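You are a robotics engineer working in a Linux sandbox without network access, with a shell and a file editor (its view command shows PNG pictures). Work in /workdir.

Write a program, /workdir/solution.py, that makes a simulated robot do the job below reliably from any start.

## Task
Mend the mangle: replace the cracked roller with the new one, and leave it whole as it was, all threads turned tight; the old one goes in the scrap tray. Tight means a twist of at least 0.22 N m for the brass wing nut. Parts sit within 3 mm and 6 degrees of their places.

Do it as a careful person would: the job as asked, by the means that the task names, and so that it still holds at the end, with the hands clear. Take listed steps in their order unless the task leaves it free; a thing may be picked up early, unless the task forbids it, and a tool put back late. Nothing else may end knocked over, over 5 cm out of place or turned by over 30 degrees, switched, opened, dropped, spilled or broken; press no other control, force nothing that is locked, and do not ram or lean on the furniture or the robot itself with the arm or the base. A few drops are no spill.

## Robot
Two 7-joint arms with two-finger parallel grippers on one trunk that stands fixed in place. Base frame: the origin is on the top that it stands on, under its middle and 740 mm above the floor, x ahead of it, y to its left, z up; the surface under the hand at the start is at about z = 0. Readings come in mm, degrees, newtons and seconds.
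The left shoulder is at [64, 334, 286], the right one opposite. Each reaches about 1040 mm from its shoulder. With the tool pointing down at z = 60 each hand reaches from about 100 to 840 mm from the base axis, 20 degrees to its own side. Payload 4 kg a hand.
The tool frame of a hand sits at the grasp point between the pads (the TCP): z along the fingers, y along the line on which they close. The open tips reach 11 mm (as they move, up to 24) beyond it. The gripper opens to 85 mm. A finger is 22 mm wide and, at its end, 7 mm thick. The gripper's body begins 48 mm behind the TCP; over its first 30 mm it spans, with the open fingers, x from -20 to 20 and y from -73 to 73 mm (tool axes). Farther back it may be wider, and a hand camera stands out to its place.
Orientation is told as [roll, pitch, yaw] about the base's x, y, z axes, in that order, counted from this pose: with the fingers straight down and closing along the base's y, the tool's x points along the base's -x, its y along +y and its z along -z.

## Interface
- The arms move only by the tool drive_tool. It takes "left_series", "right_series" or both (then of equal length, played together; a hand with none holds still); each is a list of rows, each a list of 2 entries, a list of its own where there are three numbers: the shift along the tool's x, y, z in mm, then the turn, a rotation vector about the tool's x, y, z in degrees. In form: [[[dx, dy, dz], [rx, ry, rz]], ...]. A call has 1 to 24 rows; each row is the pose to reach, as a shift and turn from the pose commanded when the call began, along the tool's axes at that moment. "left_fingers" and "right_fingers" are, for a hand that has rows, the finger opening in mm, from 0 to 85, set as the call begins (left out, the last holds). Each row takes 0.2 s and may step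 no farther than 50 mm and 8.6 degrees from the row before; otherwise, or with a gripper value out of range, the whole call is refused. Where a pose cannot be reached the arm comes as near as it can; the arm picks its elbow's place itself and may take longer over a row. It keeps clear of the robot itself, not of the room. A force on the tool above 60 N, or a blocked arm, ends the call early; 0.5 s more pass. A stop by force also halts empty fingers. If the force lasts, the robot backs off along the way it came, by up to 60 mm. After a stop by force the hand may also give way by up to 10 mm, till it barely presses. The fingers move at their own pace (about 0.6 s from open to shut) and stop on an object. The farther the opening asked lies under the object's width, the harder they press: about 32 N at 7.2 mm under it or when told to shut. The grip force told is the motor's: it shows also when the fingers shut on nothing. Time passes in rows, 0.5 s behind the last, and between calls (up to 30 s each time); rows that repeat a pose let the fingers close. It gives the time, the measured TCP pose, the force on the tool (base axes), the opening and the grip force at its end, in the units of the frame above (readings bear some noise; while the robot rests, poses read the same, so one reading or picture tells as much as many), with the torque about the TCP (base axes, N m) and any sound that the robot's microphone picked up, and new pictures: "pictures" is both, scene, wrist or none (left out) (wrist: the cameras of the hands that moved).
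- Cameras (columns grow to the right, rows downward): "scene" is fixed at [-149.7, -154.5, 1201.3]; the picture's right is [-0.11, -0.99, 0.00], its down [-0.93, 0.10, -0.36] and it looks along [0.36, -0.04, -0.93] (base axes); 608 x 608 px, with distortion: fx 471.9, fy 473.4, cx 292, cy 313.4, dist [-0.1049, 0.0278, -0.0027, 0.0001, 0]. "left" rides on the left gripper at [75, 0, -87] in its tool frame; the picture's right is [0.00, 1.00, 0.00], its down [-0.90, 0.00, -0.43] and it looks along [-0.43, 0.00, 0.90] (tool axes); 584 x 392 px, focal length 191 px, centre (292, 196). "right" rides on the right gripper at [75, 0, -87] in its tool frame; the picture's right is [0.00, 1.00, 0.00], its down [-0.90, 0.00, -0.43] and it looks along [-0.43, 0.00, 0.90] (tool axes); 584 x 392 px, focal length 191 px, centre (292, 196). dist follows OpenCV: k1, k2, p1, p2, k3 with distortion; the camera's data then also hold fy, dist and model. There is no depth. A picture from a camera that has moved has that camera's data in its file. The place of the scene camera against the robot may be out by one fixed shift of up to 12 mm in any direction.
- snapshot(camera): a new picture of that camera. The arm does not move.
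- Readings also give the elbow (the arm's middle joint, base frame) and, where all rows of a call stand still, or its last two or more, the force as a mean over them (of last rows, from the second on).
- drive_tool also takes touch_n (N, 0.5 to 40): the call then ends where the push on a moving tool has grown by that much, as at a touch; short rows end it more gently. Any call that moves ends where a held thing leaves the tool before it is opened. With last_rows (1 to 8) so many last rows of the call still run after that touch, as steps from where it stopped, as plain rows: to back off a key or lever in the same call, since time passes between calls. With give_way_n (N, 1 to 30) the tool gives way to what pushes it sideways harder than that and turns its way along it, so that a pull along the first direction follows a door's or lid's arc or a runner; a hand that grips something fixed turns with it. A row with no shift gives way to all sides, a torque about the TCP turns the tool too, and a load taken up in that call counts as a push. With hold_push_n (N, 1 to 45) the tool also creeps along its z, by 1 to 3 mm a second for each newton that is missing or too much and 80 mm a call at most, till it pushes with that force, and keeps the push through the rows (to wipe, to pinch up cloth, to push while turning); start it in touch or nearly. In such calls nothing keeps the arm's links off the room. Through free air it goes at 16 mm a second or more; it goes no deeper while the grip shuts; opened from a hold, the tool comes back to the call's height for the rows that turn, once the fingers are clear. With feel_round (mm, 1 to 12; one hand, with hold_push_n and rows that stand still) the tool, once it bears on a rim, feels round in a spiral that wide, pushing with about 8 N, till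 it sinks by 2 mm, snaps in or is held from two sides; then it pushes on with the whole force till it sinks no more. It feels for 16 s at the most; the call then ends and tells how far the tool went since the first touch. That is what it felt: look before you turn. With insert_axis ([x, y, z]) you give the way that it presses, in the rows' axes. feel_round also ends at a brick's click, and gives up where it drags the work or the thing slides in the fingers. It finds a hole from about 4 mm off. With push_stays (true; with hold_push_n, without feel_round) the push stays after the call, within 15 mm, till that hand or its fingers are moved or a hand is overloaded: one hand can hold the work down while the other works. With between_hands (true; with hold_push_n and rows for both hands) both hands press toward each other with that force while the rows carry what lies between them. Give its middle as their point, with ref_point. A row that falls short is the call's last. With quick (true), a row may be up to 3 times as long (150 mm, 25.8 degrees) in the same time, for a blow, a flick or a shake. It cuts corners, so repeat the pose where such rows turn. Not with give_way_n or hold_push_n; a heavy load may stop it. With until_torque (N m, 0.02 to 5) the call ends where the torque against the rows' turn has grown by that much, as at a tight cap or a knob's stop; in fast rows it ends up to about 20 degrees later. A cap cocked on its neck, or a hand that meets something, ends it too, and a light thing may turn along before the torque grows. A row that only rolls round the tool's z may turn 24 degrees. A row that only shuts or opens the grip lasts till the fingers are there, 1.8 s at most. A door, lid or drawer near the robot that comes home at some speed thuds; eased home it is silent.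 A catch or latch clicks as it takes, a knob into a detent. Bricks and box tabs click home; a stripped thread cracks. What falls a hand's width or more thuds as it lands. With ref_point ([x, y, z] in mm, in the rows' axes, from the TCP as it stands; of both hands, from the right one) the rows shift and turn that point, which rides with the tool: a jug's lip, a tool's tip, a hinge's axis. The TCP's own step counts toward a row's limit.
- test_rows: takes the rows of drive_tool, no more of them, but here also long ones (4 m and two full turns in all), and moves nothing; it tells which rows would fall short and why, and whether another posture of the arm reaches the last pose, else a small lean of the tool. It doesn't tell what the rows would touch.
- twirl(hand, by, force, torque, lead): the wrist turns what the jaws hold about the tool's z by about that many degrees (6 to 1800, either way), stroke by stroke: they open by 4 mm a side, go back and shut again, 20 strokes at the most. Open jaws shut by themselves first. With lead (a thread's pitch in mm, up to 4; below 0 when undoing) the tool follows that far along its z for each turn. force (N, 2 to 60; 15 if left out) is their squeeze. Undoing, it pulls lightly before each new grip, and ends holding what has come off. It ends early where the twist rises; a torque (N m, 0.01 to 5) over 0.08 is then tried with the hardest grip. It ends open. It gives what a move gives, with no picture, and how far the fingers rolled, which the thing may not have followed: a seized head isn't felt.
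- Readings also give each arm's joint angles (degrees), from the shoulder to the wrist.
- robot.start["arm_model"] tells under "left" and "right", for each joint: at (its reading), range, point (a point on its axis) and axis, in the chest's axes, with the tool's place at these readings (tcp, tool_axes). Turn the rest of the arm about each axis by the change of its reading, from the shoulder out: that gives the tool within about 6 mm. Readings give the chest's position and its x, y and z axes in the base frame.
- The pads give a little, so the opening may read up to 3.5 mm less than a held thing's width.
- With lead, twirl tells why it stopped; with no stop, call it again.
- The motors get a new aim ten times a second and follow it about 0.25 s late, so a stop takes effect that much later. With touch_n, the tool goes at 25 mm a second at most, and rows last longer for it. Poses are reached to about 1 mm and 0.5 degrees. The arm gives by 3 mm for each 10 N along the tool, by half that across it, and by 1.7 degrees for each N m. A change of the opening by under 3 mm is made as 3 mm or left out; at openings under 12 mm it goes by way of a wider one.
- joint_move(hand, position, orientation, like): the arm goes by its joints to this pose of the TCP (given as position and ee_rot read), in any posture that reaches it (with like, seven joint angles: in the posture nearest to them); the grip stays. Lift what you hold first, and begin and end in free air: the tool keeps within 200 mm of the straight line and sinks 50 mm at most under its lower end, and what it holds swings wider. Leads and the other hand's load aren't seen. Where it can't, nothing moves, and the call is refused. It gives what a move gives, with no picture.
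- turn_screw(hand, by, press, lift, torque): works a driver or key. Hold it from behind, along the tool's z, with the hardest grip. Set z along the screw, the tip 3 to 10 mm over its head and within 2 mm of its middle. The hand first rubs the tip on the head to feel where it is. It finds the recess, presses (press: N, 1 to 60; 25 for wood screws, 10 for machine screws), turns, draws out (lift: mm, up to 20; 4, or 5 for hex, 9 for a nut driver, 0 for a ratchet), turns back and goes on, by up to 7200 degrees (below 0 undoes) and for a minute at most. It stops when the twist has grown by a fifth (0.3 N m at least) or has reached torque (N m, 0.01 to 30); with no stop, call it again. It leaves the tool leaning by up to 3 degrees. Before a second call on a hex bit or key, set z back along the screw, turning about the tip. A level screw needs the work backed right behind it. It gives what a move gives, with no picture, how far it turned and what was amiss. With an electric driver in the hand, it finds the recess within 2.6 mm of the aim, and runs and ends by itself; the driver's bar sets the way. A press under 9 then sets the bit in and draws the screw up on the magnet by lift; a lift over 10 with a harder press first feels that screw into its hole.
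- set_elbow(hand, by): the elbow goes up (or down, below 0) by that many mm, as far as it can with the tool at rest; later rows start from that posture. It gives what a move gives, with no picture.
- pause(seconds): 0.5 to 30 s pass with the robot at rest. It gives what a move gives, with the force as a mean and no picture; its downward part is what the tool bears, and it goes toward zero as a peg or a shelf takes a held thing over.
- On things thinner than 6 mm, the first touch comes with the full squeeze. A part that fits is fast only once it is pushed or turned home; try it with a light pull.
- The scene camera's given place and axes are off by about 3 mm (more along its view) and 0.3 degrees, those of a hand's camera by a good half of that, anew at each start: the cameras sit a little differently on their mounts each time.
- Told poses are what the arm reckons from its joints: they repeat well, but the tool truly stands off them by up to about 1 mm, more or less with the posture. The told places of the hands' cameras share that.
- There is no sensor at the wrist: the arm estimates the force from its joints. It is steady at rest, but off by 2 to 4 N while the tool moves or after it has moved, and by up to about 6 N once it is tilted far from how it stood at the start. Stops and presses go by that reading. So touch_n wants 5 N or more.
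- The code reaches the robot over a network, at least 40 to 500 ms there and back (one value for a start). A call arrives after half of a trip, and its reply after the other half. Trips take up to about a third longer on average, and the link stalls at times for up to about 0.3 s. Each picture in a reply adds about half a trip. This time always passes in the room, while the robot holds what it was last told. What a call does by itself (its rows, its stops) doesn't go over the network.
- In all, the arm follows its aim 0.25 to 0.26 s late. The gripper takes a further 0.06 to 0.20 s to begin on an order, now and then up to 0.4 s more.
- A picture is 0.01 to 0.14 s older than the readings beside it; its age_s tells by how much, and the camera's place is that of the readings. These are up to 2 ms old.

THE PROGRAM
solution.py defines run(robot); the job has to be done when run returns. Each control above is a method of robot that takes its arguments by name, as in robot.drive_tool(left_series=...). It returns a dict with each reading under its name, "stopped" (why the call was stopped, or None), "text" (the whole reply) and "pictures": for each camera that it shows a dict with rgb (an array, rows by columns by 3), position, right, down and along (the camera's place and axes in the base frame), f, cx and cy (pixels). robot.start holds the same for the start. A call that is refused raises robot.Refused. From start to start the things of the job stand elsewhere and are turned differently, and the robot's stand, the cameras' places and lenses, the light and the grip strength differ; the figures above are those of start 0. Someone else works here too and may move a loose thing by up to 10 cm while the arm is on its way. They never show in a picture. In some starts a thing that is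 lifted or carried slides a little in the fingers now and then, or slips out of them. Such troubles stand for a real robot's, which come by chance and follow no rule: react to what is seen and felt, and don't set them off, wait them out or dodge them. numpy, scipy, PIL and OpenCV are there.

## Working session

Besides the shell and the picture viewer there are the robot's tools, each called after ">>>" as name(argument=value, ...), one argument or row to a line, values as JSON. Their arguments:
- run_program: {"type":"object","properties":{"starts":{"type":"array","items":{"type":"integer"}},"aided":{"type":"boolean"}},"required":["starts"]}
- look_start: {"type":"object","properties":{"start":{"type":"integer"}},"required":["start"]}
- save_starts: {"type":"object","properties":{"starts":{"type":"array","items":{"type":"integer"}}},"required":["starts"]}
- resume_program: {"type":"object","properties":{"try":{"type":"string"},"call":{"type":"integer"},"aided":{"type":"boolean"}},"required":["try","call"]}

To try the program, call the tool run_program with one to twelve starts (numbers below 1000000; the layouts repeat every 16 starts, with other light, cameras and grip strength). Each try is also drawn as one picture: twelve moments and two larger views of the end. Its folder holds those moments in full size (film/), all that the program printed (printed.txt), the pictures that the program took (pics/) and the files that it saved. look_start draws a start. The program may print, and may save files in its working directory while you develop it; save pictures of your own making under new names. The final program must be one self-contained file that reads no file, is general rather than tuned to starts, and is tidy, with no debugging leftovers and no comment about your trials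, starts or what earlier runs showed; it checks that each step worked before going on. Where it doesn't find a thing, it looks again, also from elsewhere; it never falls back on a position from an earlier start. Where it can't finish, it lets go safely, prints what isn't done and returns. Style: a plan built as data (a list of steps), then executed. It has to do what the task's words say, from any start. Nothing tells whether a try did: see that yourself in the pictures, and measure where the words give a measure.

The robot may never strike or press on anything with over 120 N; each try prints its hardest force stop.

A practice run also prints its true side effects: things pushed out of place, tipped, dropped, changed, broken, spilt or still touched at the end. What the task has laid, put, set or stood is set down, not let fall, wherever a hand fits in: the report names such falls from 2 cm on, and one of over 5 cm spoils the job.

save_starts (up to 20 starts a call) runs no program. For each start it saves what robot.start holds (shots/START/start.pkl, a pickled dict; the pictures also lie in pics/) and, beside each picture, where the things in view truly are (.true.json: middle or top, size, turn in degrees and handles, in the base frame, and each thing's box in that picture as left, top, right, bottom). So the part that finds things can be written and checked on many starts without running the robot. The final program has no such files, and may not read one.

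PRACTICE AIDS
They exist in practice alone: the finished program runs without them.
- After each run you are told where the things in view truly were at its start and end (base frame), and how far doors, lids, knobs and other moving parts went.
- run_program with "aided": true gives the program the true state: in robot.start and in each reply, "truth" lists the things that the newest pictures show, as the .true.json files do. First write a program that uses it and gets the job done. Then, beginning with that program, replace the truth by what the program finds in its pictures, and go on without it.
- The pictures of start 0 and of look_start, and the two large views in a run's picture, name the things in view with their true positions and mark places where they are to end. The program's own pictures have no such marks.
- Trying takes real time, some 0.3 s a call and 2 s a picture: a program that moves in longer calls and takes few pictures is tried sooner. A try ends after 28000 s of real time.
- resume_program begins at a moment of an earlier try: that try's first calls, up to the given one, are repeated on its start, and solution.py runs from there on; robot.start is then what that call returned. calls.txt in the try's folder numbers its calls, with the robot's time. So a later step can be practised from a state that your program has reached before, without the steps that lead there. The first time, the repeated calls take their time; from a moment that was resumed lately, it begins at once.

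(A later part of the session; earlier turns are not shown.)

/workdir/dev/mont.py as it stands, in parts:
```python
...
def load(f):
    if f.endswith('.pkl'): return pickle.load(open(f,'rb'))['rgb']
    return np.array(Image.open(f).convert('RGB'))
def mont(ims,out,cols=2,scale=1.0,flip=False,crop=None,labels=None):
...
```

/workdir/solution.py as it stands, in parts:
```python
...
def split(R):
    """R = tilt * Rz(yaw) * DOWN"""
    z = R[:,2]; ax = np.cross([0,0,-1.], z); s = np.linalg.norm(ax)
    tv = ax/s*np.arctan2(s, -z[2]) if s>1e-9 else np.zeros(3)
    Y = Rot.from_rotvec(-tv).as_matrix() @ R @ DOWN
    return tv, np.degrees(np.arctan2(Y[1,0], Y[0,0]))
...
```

View /workdir/dev/a.png

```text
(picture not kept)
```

View /workdir/dev/b.png

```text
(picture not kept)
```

```bash
cd /workdir && python3 - <<'E'
import sys; sys.path.insert(0,'dev')
from mont import *
def c(f,b,s,g=0.7):
    im=load(f)[b[1]:b[3],b[0]:b[2]]; im=(255*(im/255.)**g).astype(np.uint8)
    return cv2.resize(im,None,fx=s,fy=s,interpolation=cv2.INTER_CUBIC)
mont([c('runs/010_start6/empty1.pkl',(215,20,365,160),3.2),c('runs/010_start6/empty2.pkl',(225,130,365,270),3.2),c('runs/010_start6/b0_hov.pkl',(240,85,340,185),4.5),
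 c('runs/002_start0/m6.pkl',(245,150,365,270),3.7,0.5),c('runs/010_start6/b0_left.pkl',(160,40,330,200),2.8),c('runs/010_start6/b0_left.pkl',(255,220,330,295),6)],'dev/a.png',3)
ims=[];labs=[]
for i in range(16):
    d=pickle.load(open(f'shots/{i}/start.pkl','rb'))
    for h in ('left','right'):
        p=d['pictures'][h]; ims.append(p['rgb'][:290]); labs.append(f'{i}{h[0]}')
        if i<4: print(i,h,p['f'],p['cx'],p['cy'],p.get('dist'),np.round(p['position']-d[h+'_position'],1),p['along'])
mont(ims,'dev/b.png',6,0.43,labels=labs)
E
```

```text
0 left 190.7 292.0 196.0 None [-73.3  -1.   87.2] [ 0.4305  0.002  -0.9026]
0 right 190.7 292.0 196.0 None [-75.1   0.2  87.2] [ 0.4304  0.0039 -0.9026]
1 left 190.7 292.0 196.0 None [-74.7  -1.3  87.3] [ 4.296e-01  8.000e-04 -9.031e-01]
1 right 190.7 292.0 196.0 None [-74.8   0.4  87.4] [ 4.292e-01  7.000e-04 -9.032e-01]
2 left 190.7 292.0 196.0 None [-76.   -1.7  86.9] [ 0.435   0.0019 -0.9004]
2 right 190.7 292.0 196.0 None [-74.6   0.   87.4] [ 4.324e-01  8.000e-04 -9.017e-01]
3 left 190.7 292.0 196.0 None [-74.5  -1.6  87.2] [ 4.312e-01 -1.000e-04 -9.022e-01]
3 right 190.7 292.0 196.0 None [-74.9   0.3  87.2] [ 0.4308  0.     -0.9024]
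```

View /workdir/dev/a.png

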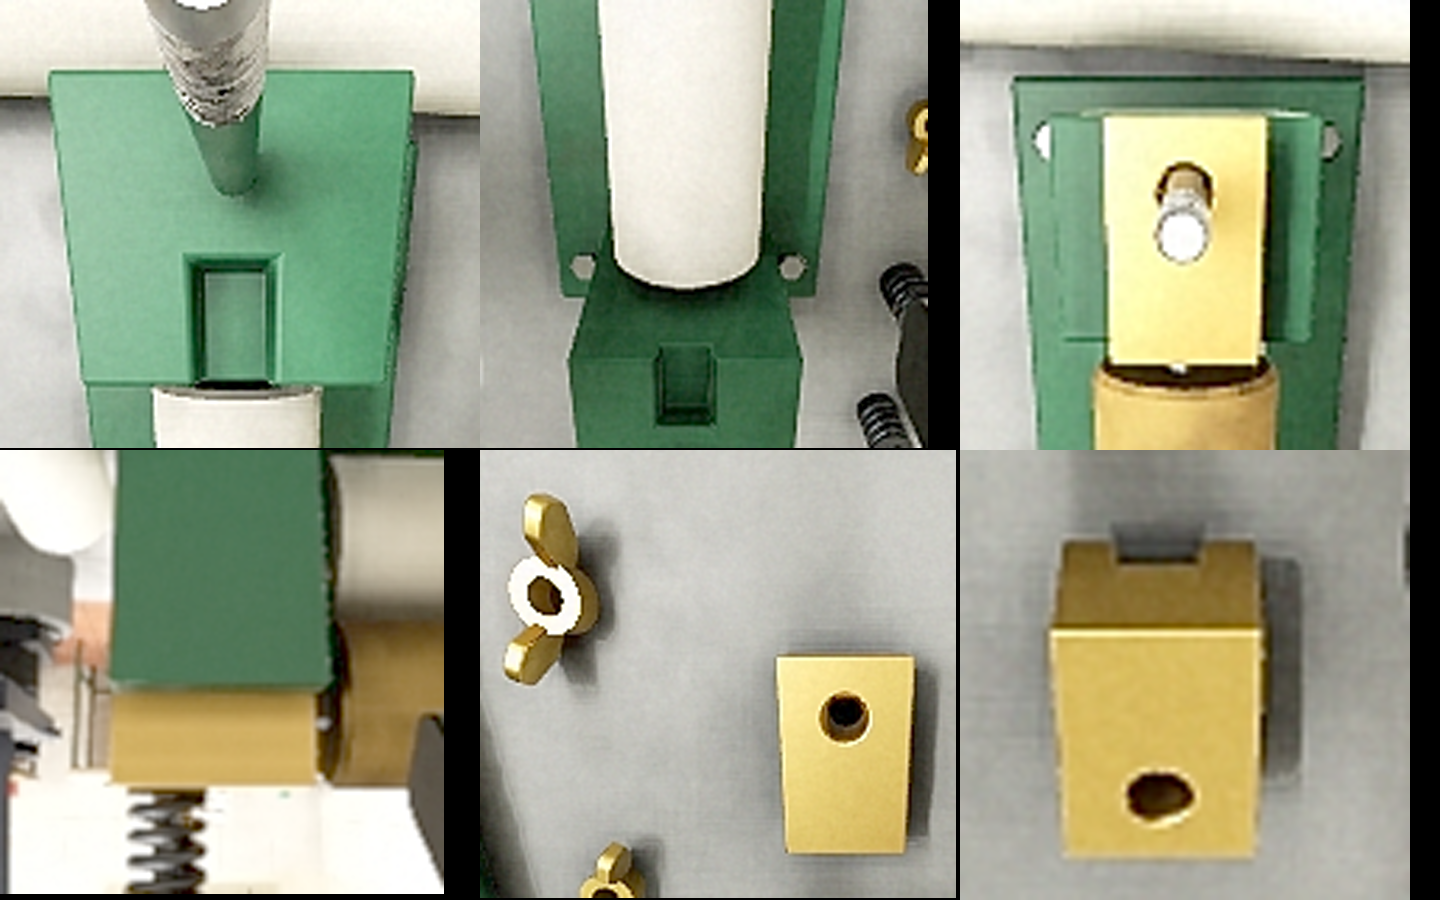

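View /workdir/dev/b.png

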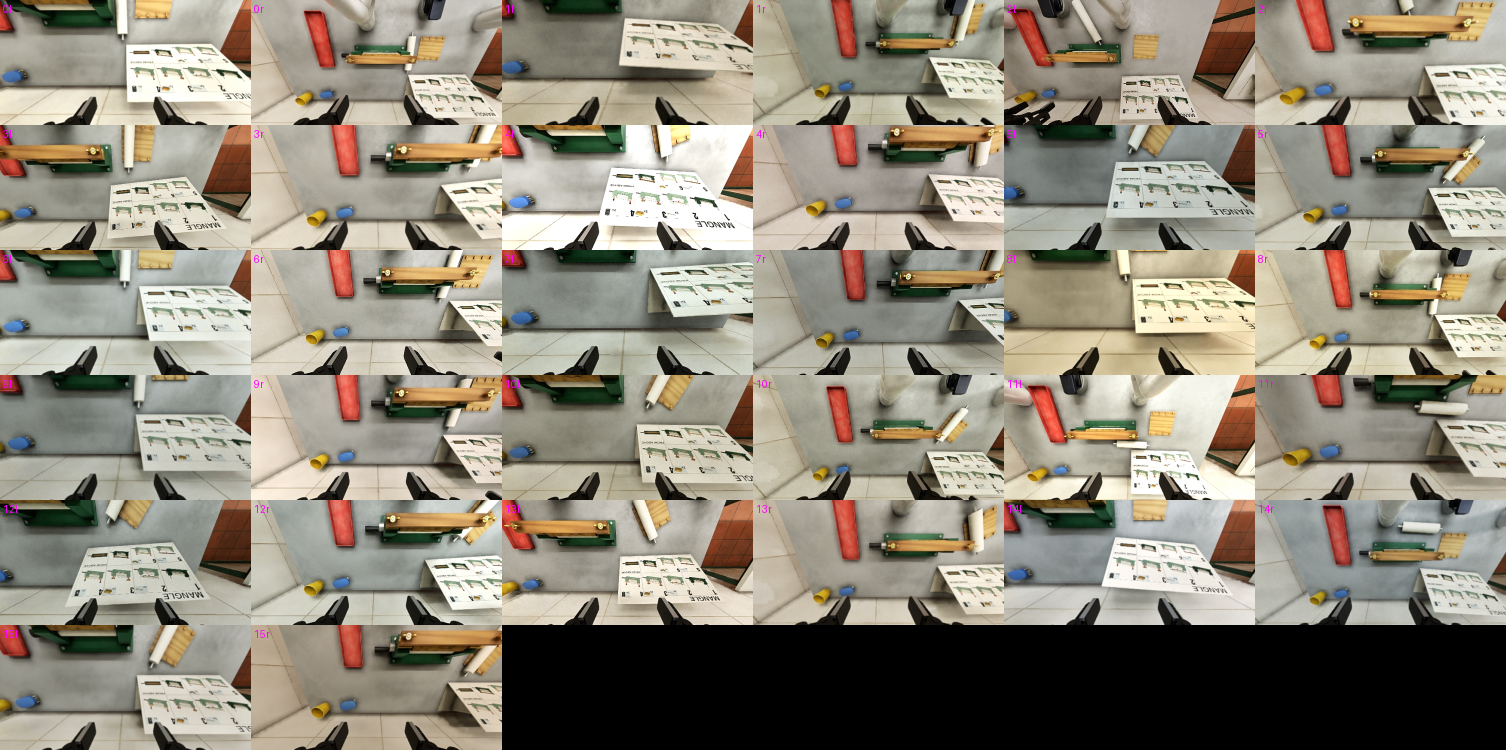

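```bash
mkdir -p /workdir/src && cd /workdir
cat > src/a_geometry.py <<'E'
"""Mend the mangle: take it apart, exchange the cracked roller and build it up again.

Every part is a small solid model. Its pose is found by fitting the model's edges to the hand
cameras' pictures, and each grip is chosen by testing the hand's model against everything known.
Lengths are in mm, angles in degrees, and poses are 4 x 4 matrices in the base frame.
"""
import functools
import itertools
from collections import namedtuple
from dataclasses import dataclass, field

import cv2
import numpy as np
from scipy import ndimage
from scipy.spatial import ConvexHull
from scipy.spatial.transform import Rotation

cv2.setNumThreads(1)

# ---------------------------------------------------------------- poses

X, Y, Z = np.eye(3)
HERE = np.eye(4)


def shift(*offset):
    pose = np.eye(4)
    pose[:3, 3] = np.ravel(offset)
    return pose


def turn(axis, degrees=1.0):
    pose = np.eye(4)
    pose[:3, :3] = cv2.Rodrigues(np.radians(degrees) * np.asarray(axis, float))[0]
    return pose


def turned_in_place(pose, rotation):
    return shift(pose[:3, 3]) @ rotation @ shift(-pose[:3, 3]) @ pose


def from_axes(y_axis, z_axis, origin):
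    pose = shift(origin)
    pose[:3, :3] = np.column_stack([np.cross(y_axis, z_axis), y_axis, z_axis])
    return pose


def inverse(pose):
    return np.linalg.inv(pose)


def apply(pose, points):
    return np.asarray(points) @ pose[:3, :3].T + pose[:3, 3]


def norm(vectors):
    return np.linalg.norm(vectors, axis=-1)


def unit(vectors):
    return vectors / np.maximum(norm(vectors), 1e-9)[..., None]


def angle(a, b):
    return np.degrees(np.arccos(np.clip(unit(a) @ unit(b), -1, 1)))


def swing(a, b):
    """The rotation vector of the shortest turn from one direction to another."""
    axis = np.cross(a, b)
    if norm(axis) < 1e-6:
        axis = np.cross(a, X if abs(a[0]) < 0.9 else Y)
    return unit(axis) * angle(a, b)


def heading(vector):
    return np.degrees(np.arctan2(vector[1], vector[0]))


def wrap(degrees):
    return (degrees + 180) % 360 - 180


def rotation_vector(pose):
    return Rotation.from_matrix(pose[:3, :3]).as_rotvec(degrees=True)


def apart(a, b):
    """The distance and the angle between two poses."""
    return norm(a[:3, 3] - b[:3, 3]), norm(rotation_vector(inverse(a) @ b))


def ramp(values, zero, one):
    return np.clip((values - zero) / (one - zero), 0, 1)


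def grid(*ranges):
    return np.stack(np.meshgrid(*ranges, indexing="ij"), -1)


# ---------------------------------------------------------------- solid models

def box(xs, ys, zs):
    return np.array(list(itertools.product(xs, ys, zs)), float)


def circle(centre, axis, radius, sides):
    spokes = np.linspace(0, 2 * np.pi, sides, endpoint=False)
    flat = radius * np.column_stack([np.cos(spokes), np.sin(spokes), 0 * spokes])
    return apply(shift(centre) @ turn(swing(Z, np.asarray(axis, float))), flat)


def rod(start, end, radius, sides=24):
    axis = np.subtract(end, start)
    return np.vstack([circle(start, axis, radius, sides), circle(end, axis, radius, sides)])


def rim(centre, normal, radius):
    """The mouth of a hole, as a line drawn on a face."""
    points = circle(centre, normal, radius * 1.01, 20)
    return np.vstack([points, points[:1]]), normal


class Shape:
    """A union of convex solids, each given by its corners, with lines drawn on its faces."""

    def __init__(self, solids, lines=(), spacing=8.0):
        self.hulls = [ConvexHull(corners) for corners in solids]
        self.lines, self.spacing = lines, spacing
        self.corners = np.vstack(solids)
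        self.planes = [np.unique(hull.equations.round(5) + 0.0, axis=0) for hull in self.hulls]
        self.lows = np.array([corners.min(0) for corners in solids])
        self.highs = np.array([corners.max(0) for corners in solids])
        self.centre = (self.corners.min(0) + self.corners.max(0)) / 2
        self.radius = norm(self.corners - self.centre).max()

    @functools.cached_property
    def edges(self):
        """Points on the edges: place, direction, and the normals of the two faces that meet there."""
        pieces = [(a, b, normal, normal) for line, normal in self.lines for a, b in zip(line, line[1:])]
        for hull in self.hulls:
            for face, neighbours in enumerate(hull.neighbors):
                for opposite, other in enumerate(neighbours):
                    normals = hull.equations[[face, other], :3]
                    if other > face and normals[0] @ normals[1] < 0.9999:
                        pieces.append((*hull.points[np.delete(hull.simplices[face], opposite)], *normals))
        samples = []
        for a, b, first, second in pieces:
            along = np.subtract(b, a, dtype=float)
            count = max(1, round(norm(along) / self.spacing))
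            samples += [(a + along * (i + 0.5) / count, unit(along), first, second) for i in range(count)]
        samples = np.array(samples)
        outside = samples[:, 0] + 0.3 * unit(samples[:, 2] + samples[:, 3])
        return samples[self.distance(outside) > 0].transpose(1, 0, 2)

    @functools.cached_property
    def skin(self):
        """Points spread over the whole surface, the corners among them."""
        spread = []
        for hull in self.hulls:
            for a, b, c in hull.points[hull.simplices]:
                steps = np.linspace(0, 1, int(max(norm(b - a), norm(c - a)) / self.spacing) + 2)
                weights = grid(steps, steps).reshape(-1, 2)
                spread.append(a + weights[weights.sum(1) < 1.001] @ [b - a, c - a])
        spread = np.vstack(spread)
        _, thinned = np.unique(np.floor(spread / self.spacing), axis=0, return_index=True)
        return np.vstack([self.corners, spread[thinned]])

    def distance(self, points, far=30.0):
        """How far points lie outside the shape (negative inside), counted up to `far`."""
        least = np.full(len(points), far)
        for planes, low, high in zip(self.planes, self.lows, self.highs):
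            near = np.flatnonzero(((points > low - far) & (points < high + far)).all(1))
            if len(near):
                least[near] = np.minimum(least[near], (points[near] @ planes[:, :3].T + planes[:, 3]).max(1))
        return least

    def first_hit(self, eye, rays):
        """How far each unit ray from the eye runs before it meets the shape."""
        first = np.full(len(rays), np.inf)
        middles = (self.lows + self.highs) / 2 - eye
        beyond = norm(middles) ** 2 - norm(self.highs - self.lows) ** 2 / 4
        aimed = (rays @ middles.T > np.sqrt(np.maximum(beyond, 0))) | (beyond < 0)
        for solid in np.flatnonzero(aimed.any(0)):
            which, planes = np.flatnonzero(aimed[:, solid]), self.planes[solid]
            slope = rays[which] @ planes[:, :3].T + 1e-12
            run = -(planes[:, :3] @ eye + planes[:, 3]) / slope
            enter, leave = np.where(slope < 0, run, 0).max(1), np.where(slope > 0, run, np.inf).min(1)
            first[which] = np.minimum(first[which], np.where(enter < leave, enter, np.inf))
        return first


Body = namedtuple("Body", "shape pose colour", defaults=[None])


def distance(bodies, points, far=30.0):
    least = np.full(len(points), far)
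    middle = points.mean(0)
    spread = norm(points - middle).max() + far
    for shape, pose, _ in bodies:
        if norm(apply(pose, shape.centre) - middle) < spread + shape.radius:
            least = np.minimum(least, shape.distance(apply(inverse(pose), points), far))
    return least


def first_hit(bodies, eye, rays):
    first = np.full(len(rays), np.inf)
    for shape, pose, _ in bodies:
        first = np.minimum(first, shape.first_hit((eye - pose[:3, 3]) @ pose[:3, :3], rays @ pose[:3, :3]))
    return first


E
cat > src/b_models.py <<'E'
# ---------------------------------------------------------------- the robot's body

FINGERS_DOWN = np.diag([-1.0, 1.0, -1.0, 1.0])
CAMERA_IN_TOOL = np.array([75.0, 0.0, -87.0])
UPPER_ARM, FOREARM, WRIST_TO_TCP = 421.0, 314.0, 309.0
PAD_LENGTH, PAD_THICKNESS = 37.5, 6.5

ARM_BASE = Shape([rod((0, 0, 0), (0, 0, 235), 48, 12), rod((0, 0, 235), (0, 0, 335), 66, 12)])
ARM_LINKS = [Shape([rod((0, 0, -45), (0, 0, length + 45), 58, 8)]) for length in (UPPER_ARM, FOREARM)]
MAST = Shape([rod((0, 0, 0), (0, 0, 75), 48, 12), box((-95, 65), (-32, 32), (70, 105)),
              rod((0, 0, 100), (-150, 0, 690), 26, 8), rod((-150, 0, 690), (-150, 0, 900), 30, 8),
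              box((-175, -75), (-70, 70), (820, 950))])


def fingertip(opening):
    """How far the fingertips reach beyond the TCP."""
    return np.interp(opening, [0, 16, 32, 45, 60, 72, 85], [24.1, 24.1, 23.1, 21.5, 18.6, 15.3, 10.7])


@functools.cache
def pads(opening):
    tip = fingertip(opening)
    return Shape([box((-11, 11), side * (opening / 2 + np.array([0, PAD_THICKNESS])), (tip - PAD_LENGTH, tip))
                  for side in (1, -1)], spacing=3.0)


@functools.cache
def hand(opening):
    """The gripper with its camera and the wrist, in the tool frame."""
    tip, gap = fingertip(opening), opening / 2
    knee, knee_z = np.interp(opening, [0, 56], [63, 69]), np.interp(opening, [0, 85], [-64, -88])
    solids = [np.vstack([box((-19, 19), (-30, 30), [-48]), box((-36, 36), (-36, 36), (-80, -135))]),
              rod((0, 0, -135), (0, 0, -WRIST_TO_TCP - 40), 46, 12),
              box((40, 82), (-46, 46), (-175, -140)), box((62, 100), (-16, 16), (-125, -95))]
    for side in ([1, 1, 1], [1, -1, 1]):
        joint = box((-14, 14), (gap + 2, gap + 32), [tip - 50])
        solids += [side * box((-11, 11), (gap, gap + 7), (tip - PAD_LENGTH, tip)),
                   side * box((-8, 8), (gap + 7, gap + 13), (tip - 40, tip - 8)),
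                   side * np.vstack([joint, box((-13, 13), (gap + 2, gap + 15), [tip - 37])]),
                   side * np.vstack([joint, box((-19, 19), (8, knee), (knee_z - 7, knee_z))])]
    return Shape(solids, spacing=9.0)


# ---------------------------------------------------------------- the mangle

STUD_X, STUD_TOP = 141.0, 206.0
ROLLER_Z, BLOCK_Z, SPRING_Z, BAR_Z, NUT_Z = 125.5, 126.0, 148.0, 178.0, 194.0
THREAD_START, PITCH = 201.6, 1.25

FRAME = Shape([box((-165, 165), (-50, 50), (0, 8)), box((106, 155), (-30, 30), (8, 126)),
               box((-155, -106), (-30, 30), (8, 126))], spacing=5.0)
CROSS_BEAM = Shape([box((-106, 106), (-20, 20), (8, 40))])
LOWER_ROLLER = Shape([rod((-102, 0, 80), (102, 0, 80), 22.5, 36)], spacing=5.0)
CRANK = Shape([rod((-155, 0, 80), (-180, 0, 80), 22, 12), box((-182, -165), (-12, 12), (12, 80)),
               rod((-180, 0, 25), (-250, 0, 25), 15, 12)])
STUD = Shape([np.vstack([rod((0, 0, BLOCK_Z), (0, 0, STUD_TOP - 2), 4), circle((0, 0, STUD_TOP), Z, 3, 24)])],
             spacing=3.0)

WING = [(7, 2), (12, 3), (20.5, 13), (19.5, 19.5), (15, 21), (7, 10)]
NUT = Shape([rod((0, 0, 0), (0, 0, 10), 8)]
            + [np.array([(side * x, y, z) for x, z in WING for y in (-1.8, 1.8)]) for side in (1, -1)],
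            [rim((0, 0, 10), Z, 4.2), rim((0, 0, 0), -Z, 4.2)], spacing=2.0)
SPRING = Shape([rod((0, 0, -15), (0, 0, 15), 10.5)],
               [rim((0, 0, 15), Z, 5.5), rim((0, 0, -15), -Z, 5.5)], spacing=2.5)
BLOCK = Shape([box((-35, 14), (-16, 16), (0, 22))],
              [rim((0, 0, 22), Z, 5.5), rim((0, 0, 0), -Z, 5.5),
               ([(-35, -8, 0), (-35, -8, 7), (-35, 8, 7), (-35, 8, 0)], -X),
               ([(-35, -8, 0), (-14, -8, 0), (-14, 8, 0), (-35, 8, 0)], -Z)], spacing=3.0)
BAR = Shape([box((-160, 160), (-17, 17), (-8, 8))],
            [rim((x, 0, 8 * up), up * Z, 5.5) for x in (STUD_X, -STUD_X) for up in (1, -1)], spacing=4.0)
ROLLER = Shape([rod((-102, 0, 0), (102, 0, 0), 22.5, 36), rod((-124, 0, 0), (124, 0, 0), 6)], spacing=4.0)
TRAY = Shape([box((-150, 150), (-50, 50), (0, 4))]
             + [box((-150, 150), (side * 47, side * 50), (0, 28)) for side in (1, -1)]
             + [box((side * 147, side * 150), (-50, 50), (0, 28)) for side in (1, -1)])
ROLLER_REST = Shape([box((-75, 75), (-70, 70), (0, 5))])


E
cat > src/c_vision.py <<'E'
# ---------------------------------------------------------------- pictures

class View:
    """One picture, its camera, and the parts of the robot that may hide things in it."""

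    def __init__(self, picture, robot_bodies, eye_error=0.0):
        self.rgb = np.asarray(picture["rgb"], np.uint8)
        self.eye = np.asarray(picture["position"], float) + eye_error
        self.axes = np.array([picture["right"], picture["down"], picture["along"]], float)
        self.focal = np.array([picture["f"], picture.get("fy") or picture["f"]], float)
        self.middle = np.array([picture["cx"], picture["cy"]], float) - 0.5
        self.distortion = picture.get("dist")
        self.robot_bodies = robot_bodies
        self.masks = {}

    def project(self, points):
        """The pixels of points, and which of them lie in the picture."""
        local = (points - self.eye) @ self.axes.T
        flat = local[..., :2] / np.maximum(local[..., 2:], 1.0)
        inside = local[..., 2] > 10
        if self.distortion is not None:
            k1, k2, p1, p2, k3 = self.distortion
            r2 = (flat ** 2).sum(-1, keepdims=True)
            inside &= r2[..., 0] < 1.3
            flat = (flat * (1 + r2 * (k1 + r2 * (k2 + r2 * k3))) + [p2, p1] * (r2 + 2 * flat ** 2)
                    + [p1, p2] * (2 * flat.prod(-1, keepdims=True)))
        pixels = flat * self.focal + self.middle
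        size = np.array(self.rgb.shape[1::-1])
        return pixels, inside & ((pixels > 2) & (pixels < size - 3)).all(-1)

    def sees(self, points, bodies):
        """Which points lie in the picture and are hidden neither by the bodies nor by the robot."""
        rays = points - self.eye
        return self.project(points)[1] & (first_hit(bodies + self.robot_bodies, self.eye, unit(rays)) > norm(rays))

    @functools.cached_property
    def tones(self):
        """The logarithm of the colours, counted from the grey of the bench."""
        tones = np.log(cv2.GaussianBlur(self.rgb.astype(np.float32), (0, 0), 0.6) + 10)
        greys = tones[:len(tones) * 2 // 3:4, ::4].reshape(-1, 3)
        greys = greys[np.argsort(np.ptp(greys, axis=1) + 3 * (greys[:, 1] < 4.1))[:len(greys) // 2]]
        paler = greys[np.ptp(greys, axis=1) < np.ptp(greys[0]) + 0.35]
        return tones - np.median(paler, axis=0)

    def mask(self, colour):
        """For each pixel, from 0 to 1, how much it looks like that colour."""
        if colour not in self.masks:
            self.masks[colour] = COLOURS[colour](*cv2.split(self.tones)).astype(np.float32)
        return self.masks[colour]

    def shows(self, colour, points):
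        return sample(self.mask(colour), self.project(points)[0])


def stands_out(tone):
    """By how much narrow things are lighter than what lies around them."""
    return cv2.morphologyEx(cv2.blur(tone, (3, 3)), cv2.MORPH_TOPHAT, np.ones((91, 91), np.uint8))


def plain(tone):
    return ramp(cv2.morphologyEx(cv2.blur(tone, (3, 3)), cv2.MORPH_GRADIENT, np.ones((5, 5), np.uint8)), 0.22, 0.14)


COLOURS = {
    "yellow": lambda r, g, b: ramp(g - b, 0.15, 0.4) * ramp(r - g, -0.1, 0.02) * ramp(r - g, 0.75, 0.6),
    "green": lambda r, g, b: ramp(g - r, 0.12, 0.35) * ramp(g - b, 0.0, 0.15),
    "red": lambda r, g, b: ramp(r - g, 0.35, 0.6) * ramp((g - b) - 0.3 * (r - g), 0.12, 0.02),
    "black": lambda r, g, b: ramp(np.maximum(r, g), -0.5, -0.9) * ramp(g - r, 0.3, 0.15) * ramp(r - b, 0.45, 0.25),
    "white": lambda r, g, b: ramp(stands_out(r), 0.08, 0.22) * ramp(r, -0.05, 0.15) * ramp(r - b, 0.4, 0.25),
    "bench": lambda r, g, b: ramp(abs(r - g) + abs(g - b), 0.25, 0.15) * ramp(abs(r + 0.3), 0.7, 0.58) * plain(g),
}


def sample(image, pixels):
    flat = pixels.reshape(-1, 1, 2).astype(np.float32)
    values = [cv2.remap(image, flat[i:i + 30000], None, cv2.INTER_LINEAR, borderMode=cv2.BORDER_REPLICATE)
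              for i in range(0, len(flat), 30000)]
    return np.concatenate(values or [[]]).reshape(pixels.shape[:-1] + image.shape[2:])


# ---------------------------------------------------------------- fitting a model to pictures

Fit = namedtuple("Fit", "pose support count")
SLIDING, LEVEL, PLACE_ONLY, FREE = [0, 1, 5], [0, 1, 2, 5], [0, 1, 2], [0, 1, 2, 3, 4, 5]


def visible_edges(view, bodies, others):
    """The bodies' edge points in sight: place, pixel, outward direction there, and whether on the outline."""
    found = []
    for shape, pose, _ in bodies:
        points, along, first, second = shape.edges @ pose[:3, :3].T
        points = points + pose[:3, 3]
        to_eye = unit(view.eye - points)
        facing = np.array([(first * to_eye).sum(1), (second * to_eye).sum(1)])
        bend = (first * second).sum(1)
        outline = (facing.min(0) <= 0) & (facing.max(0) > 0)
        crease = (facing.min(0) > 0.12) & ((bend < 0.75) | (bend > 0.9999))
        found.append(np.column_stack([points, along, unit(first + second), outline])[outline | crease])
    found = np.vstack(found)
    found = found[view.sees(found[:, :3] + 0.4 * found[:, 6:9], bodies + others)]
    points, along, outward = found[:, :3], found[:, 3:6], found[:, 6:9]
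    pixels, ahead, outside = view.project(np.stack([points, points + along, points + outward]))[0]
    normals = unit((ahead - pixels)[:, ::-1] * [1, -1])
    normals *= np.where(((outside - pixels) * normals).sum(1) < 0, -1, 1)[:, None]
    return points, pixels, normals, found[:, 9] > 0


def edge_peaks(view, pixels, normals, outline, colour, reach):
    """The four clearest edges on the line across each model edge: their offsets and strengths."""
    steps = np.arange(-reach - 1, reach + 1.01, 0.5)
    line = pixels[:, None] + steps[:, None] * normals[:, None]
    tones = sample(view.tones, line)
    change = tones[:, 2:] - tones[:, :-2]
    brightness = change.mean(2)
    slope = np.hypot(brightness, 1.5 * norm(change - brightness[..., None]))
    before, here, after = slope[:, :-2], slope[:, 1:-1], slope[:, 2:]
    offsets = steps[2:-2] + 0.25 * (after - before) / np.maximum(2 * here - before - after, 1e-6)
    strength = np.where((here > before) & (here >= after), here ** 2 / (here ** 2 + 0.12 ** 2), 0)
    if colour:
        mask = np.pad(sample(view.mask(colour), line), ((0, 0), (2, 2)), "edge")
        strength *= np.where(outline[:, None], 0.6 + 0.4 * (mask[:, :-8] - mask[:, 8:]), 0.8)
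    best = np.argsort(-strength, axis=1)[:, :4]
    return np.take_along_axis(offsets, best, 1).clip(-99, 99), np.take_along_axis(strength, best, 1)


def fit(bodies, pose, views, others, free, doubt, axes=HERE):
    """Move bodies, given in the frame `pose`, till their edges lie on those in the pictures.

    `free` lists which of the three shifts and three turns along `axes` may change, and `doubt` is
    about how many mm the pose may be out. Support is the share of the edges that were found.
    """
    size = max(norm(apply(body.pose, body.shape.centre)) + body.shape.radius for body in bodies)
    colour = bodies[0].colour if len(bodies) == 1 else None
    basis = np.kron(np.diag([1, 1.5 / size]), axes[:3, :3])[:, free]
    moved, support, count = np.zeros(len(free)), 0.0, 0
    for blur in (doubt, doubt / 2, doubt / 5, 0):
        placed = [Body(body.shape, pose @ body.pose) for body in bodies]
        rows = []
        for view in views:
            points, pixels, normals, outline = visible_edges(view, placed, others)
            if len(points) < 8:
                continue
            pull = ((view.project(points + np.eye(3)[:, None] * 0.1)[0] - pixels) * normals).sum(2).T / 0.1
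            width = np.clip(0.7 * blur * norm(pull), 0.7, 14)
            peaks = edge_peaks(view, pixels, normals, outline, colour, np.ceil(2 * width.max() + 1))
            rows.append((np.hstack([pull, np.cross(points - pose[:3, 3], pull)]) @ basis, width, *peaks))
        if not rows:
            return Fit(pose, 0.0, 0)
        slopes, width, offsets, strength = map(np.concatenate, zip(*rows))
        step = np.zeros(len(free))
        for narrowing in (1, 1, 0.8, 0.65, 0.5, 0.5):
            spread = np.maximum(width * narrowing, 0.7)[:, None]
            match = strength * np.exp(-0.5 * ((offsets - (slopes @ step)[:, None]) / spread) ** 2)
            weights = match * strength / (match.sum(1, keepdims=True) + 0.3) / spread ** 2
            caution = 3 / doubt ** 2
            step = np.linalg.solve(slopes.T * weights.sum(1) @ slopes + caution * np.eye(len(free)),
                                   slopes.T @ (weights * offsets).sum(1) - caution * moved)
        moved += step
        motion = basis @ step
        pose = shift(motion[:3]) @ turned_in_place(pose, turn(np.degrees(motion[3:])))
        support, count = match.max(1).mean(), len(match)
    return Fit(pose, support, count)


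E
cat > dev/lib.py <<'E'
import glob,pickle,sys,os,time
os.environ['OMP_NUM_THREADS']='1'; os.environ['OPENBLAS_NUM_THREADS']='1'
sys.path.insert(0,'/workdir/dev')
for _f in sorted(glob.glob('/workdir/src/*.py')): exec(compile(open(_f).read(),_f,'exec'))
from mont import mont
np.set_printoptions(precision=2,suppress=True,linewidth=200)
def lv(f,err=None):
    p=pickle.load(open(f if f.startswith('/') else '/workdir/runs/'+f+'.pkl','rb'))
    rb=[];T=None
    if 'tcp' in p:
        T=shift(p['tcp']); T[:3,:3]=p['R']; rb=[Body(hand(round(p['w'])),T)]
    v=View(p,rb,0.0 if err is None else T[:3,:3]@err); v.tool=T; v.w=p.get('w'); v.truth=p.get('truth'); return v
def overlay(v,bodies,others=(),s=3,crop=None,robot=True,g=0.8):
    im=cv2.resize((255*(v.rgb/255.)**g).astype(np.uint8),None,fx=s,fy=s,interpolation=cv2.INTER_CUBIC)
    rb=v.robot_bodies
    if not robot: v.robot_bodies=[]
    _,px,_,out=visible_edges(v,list(bodies),list(others)); v.robot_bodies=rb
    for p,o in zip(px,out): cv2.circle(im,tuple(int(round(a*16)) for a in (p+0.5)*s-0.5),18,(255,0,255) if o else (0,255,255),-1,cv2.LINE_AA,4)
    if isinstance(crop,int):
        c=np.clip(np.round((px.min(0)+px.max(0))/2 if len(px) else v.middle).astype(int),crop,np.array(v.rgb.shape[1::-1])-crop); crop=(c[0]-crop,c[1]-crop,c[0]+crop,c[1]+crop)
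    if crop: im=im[int(crop[1]*s):int(crop[3]*s),int(crop[0]*s):int(crop[2]*s)]
    return im
def ps(T): return f"{T[:3,3]} yaw {heading(T[:3,0]):.1f} tilt {angle(T[:3,2],Z):.1f}"
E
python3 - <<'E'
exec(open('/workdir/dev/lib.py').read())
# triangulate mast points
def sv(i): return View(pickle.load(open(f'/workdir/shots/{i}/start.pkl','rb'))['pictures']['scene'],[])
from scipy.optimize import least_squares
def tri(obs):
    r=least_squares(lambda P:np.concatenate([sv(i).project(P[None])[0][0]-uv for i,uv in obs]),[0,0,100.]); return r.x,r.fun
print('elbow',*tri([(4,(402,150)),(5,(466,101)),(3,(320,203)),(1,(400,216)),(8,(541,157))]))
print('bottom',*tri([(4,(312,425)),(5,(295,470)),(3,(252,465))]))
print('disc',*tri([(4,(345,438)),(0,(215,476)),(5,(335,487)),(3,(278,488))]))
def ground(i,uv,z=0):
    return least_squares(lambda P:sv(i).project(np.array([[*P,z]]))[0][0]-uv,[200,0.]).x
print('table corners s0',ground(0,(585,434)),ground(0,(514,208)),ground(0,(300,227)),'s14',ground(14,(34,490)),ground(14,(503,221)), 's9',ground(9,(604,398)),ground(9,(541,139)))
print('cup',ground(0,(487,222)),'brush s9',ground(9,(447,168),30))
M=shift(245,-250,0)@turn(Z,90)
B=[Body(s,M) for s in (FRAME,CROSS_BEAM,LOWER_ROLLER,CRANK)]+[Body(STUD,M@shift(x,0,0)) for x in (141,-141)]
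E2=[Body(MAST,HERE),Body(ARM_BASE,shift(60,330,0)),Body(ARM_BASE,shift(60,-330,0)),Body(TRAY,shift(170,-610,0))]
ims=[overlay(sv(4),B+E2,s=1.5,crop=(130,20,480,500)),overlay(sv(13),B+E2,s=1.5,crop=(150,20,500,500))]
v=lv('010_start6/sc'); p=pickle.load(open('/workdir/runs/010_start6/sc.pkl','rb'))
H=[]
for h in p['hands']:
    (t,R),w=p['hands'][h]; T=shift(t); T[:3,:3]=R; H.append(Body(hand(round(w)),T))
ims.append(overlay(v,H[1:],s=3.5,crop=100)[:,90:615])
mont(ims,'/workdir/dev/a.png',3)
N=[Body(ROLLER,shift(226,-55,22.5)@turn(Z,178))]
ims=[overlay(lv('010_start6/empty1'),B+N,s=2.5,crop=(190,0,400,300)),overlay(lv('010_start6/empty0'),B+N,s=2.5,crop=(170,0,380,300)),overlay(lv('010_start6/s1_left'),B+E2,s=2.5,crop=(310,0,520,300))]
mont(ims,'/workdir/dev/b.png',3)
E
```

```text
elbow [-171.45    6.77  727.34] [ 5.55  2.08 -3.15 -1.39 -0.92 -1.14  1.47 -1.15  0.85  2.64]
bottom [-25.75  16.48 128.43] [ 5.    1.42 -1.73  1.36 -1.85 -3.37]
disc [-93.92   5.57 127.15] [ 3.47 -0.69  0.86  0.67 -2.34  2.13 -0.82 -2.06]
table corners s0 [-103.2  -925.83] [ 584.08 -927.6 ] [ 585.09 -262.78] s14 [595.41 433.05] [ -98.58 -980.8 ] s9 [-130.91 -907.07] [ 576.53 -923.82]
cup [ 543.34 -827.44] brush s9 [ 496.71 -628.54]
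```

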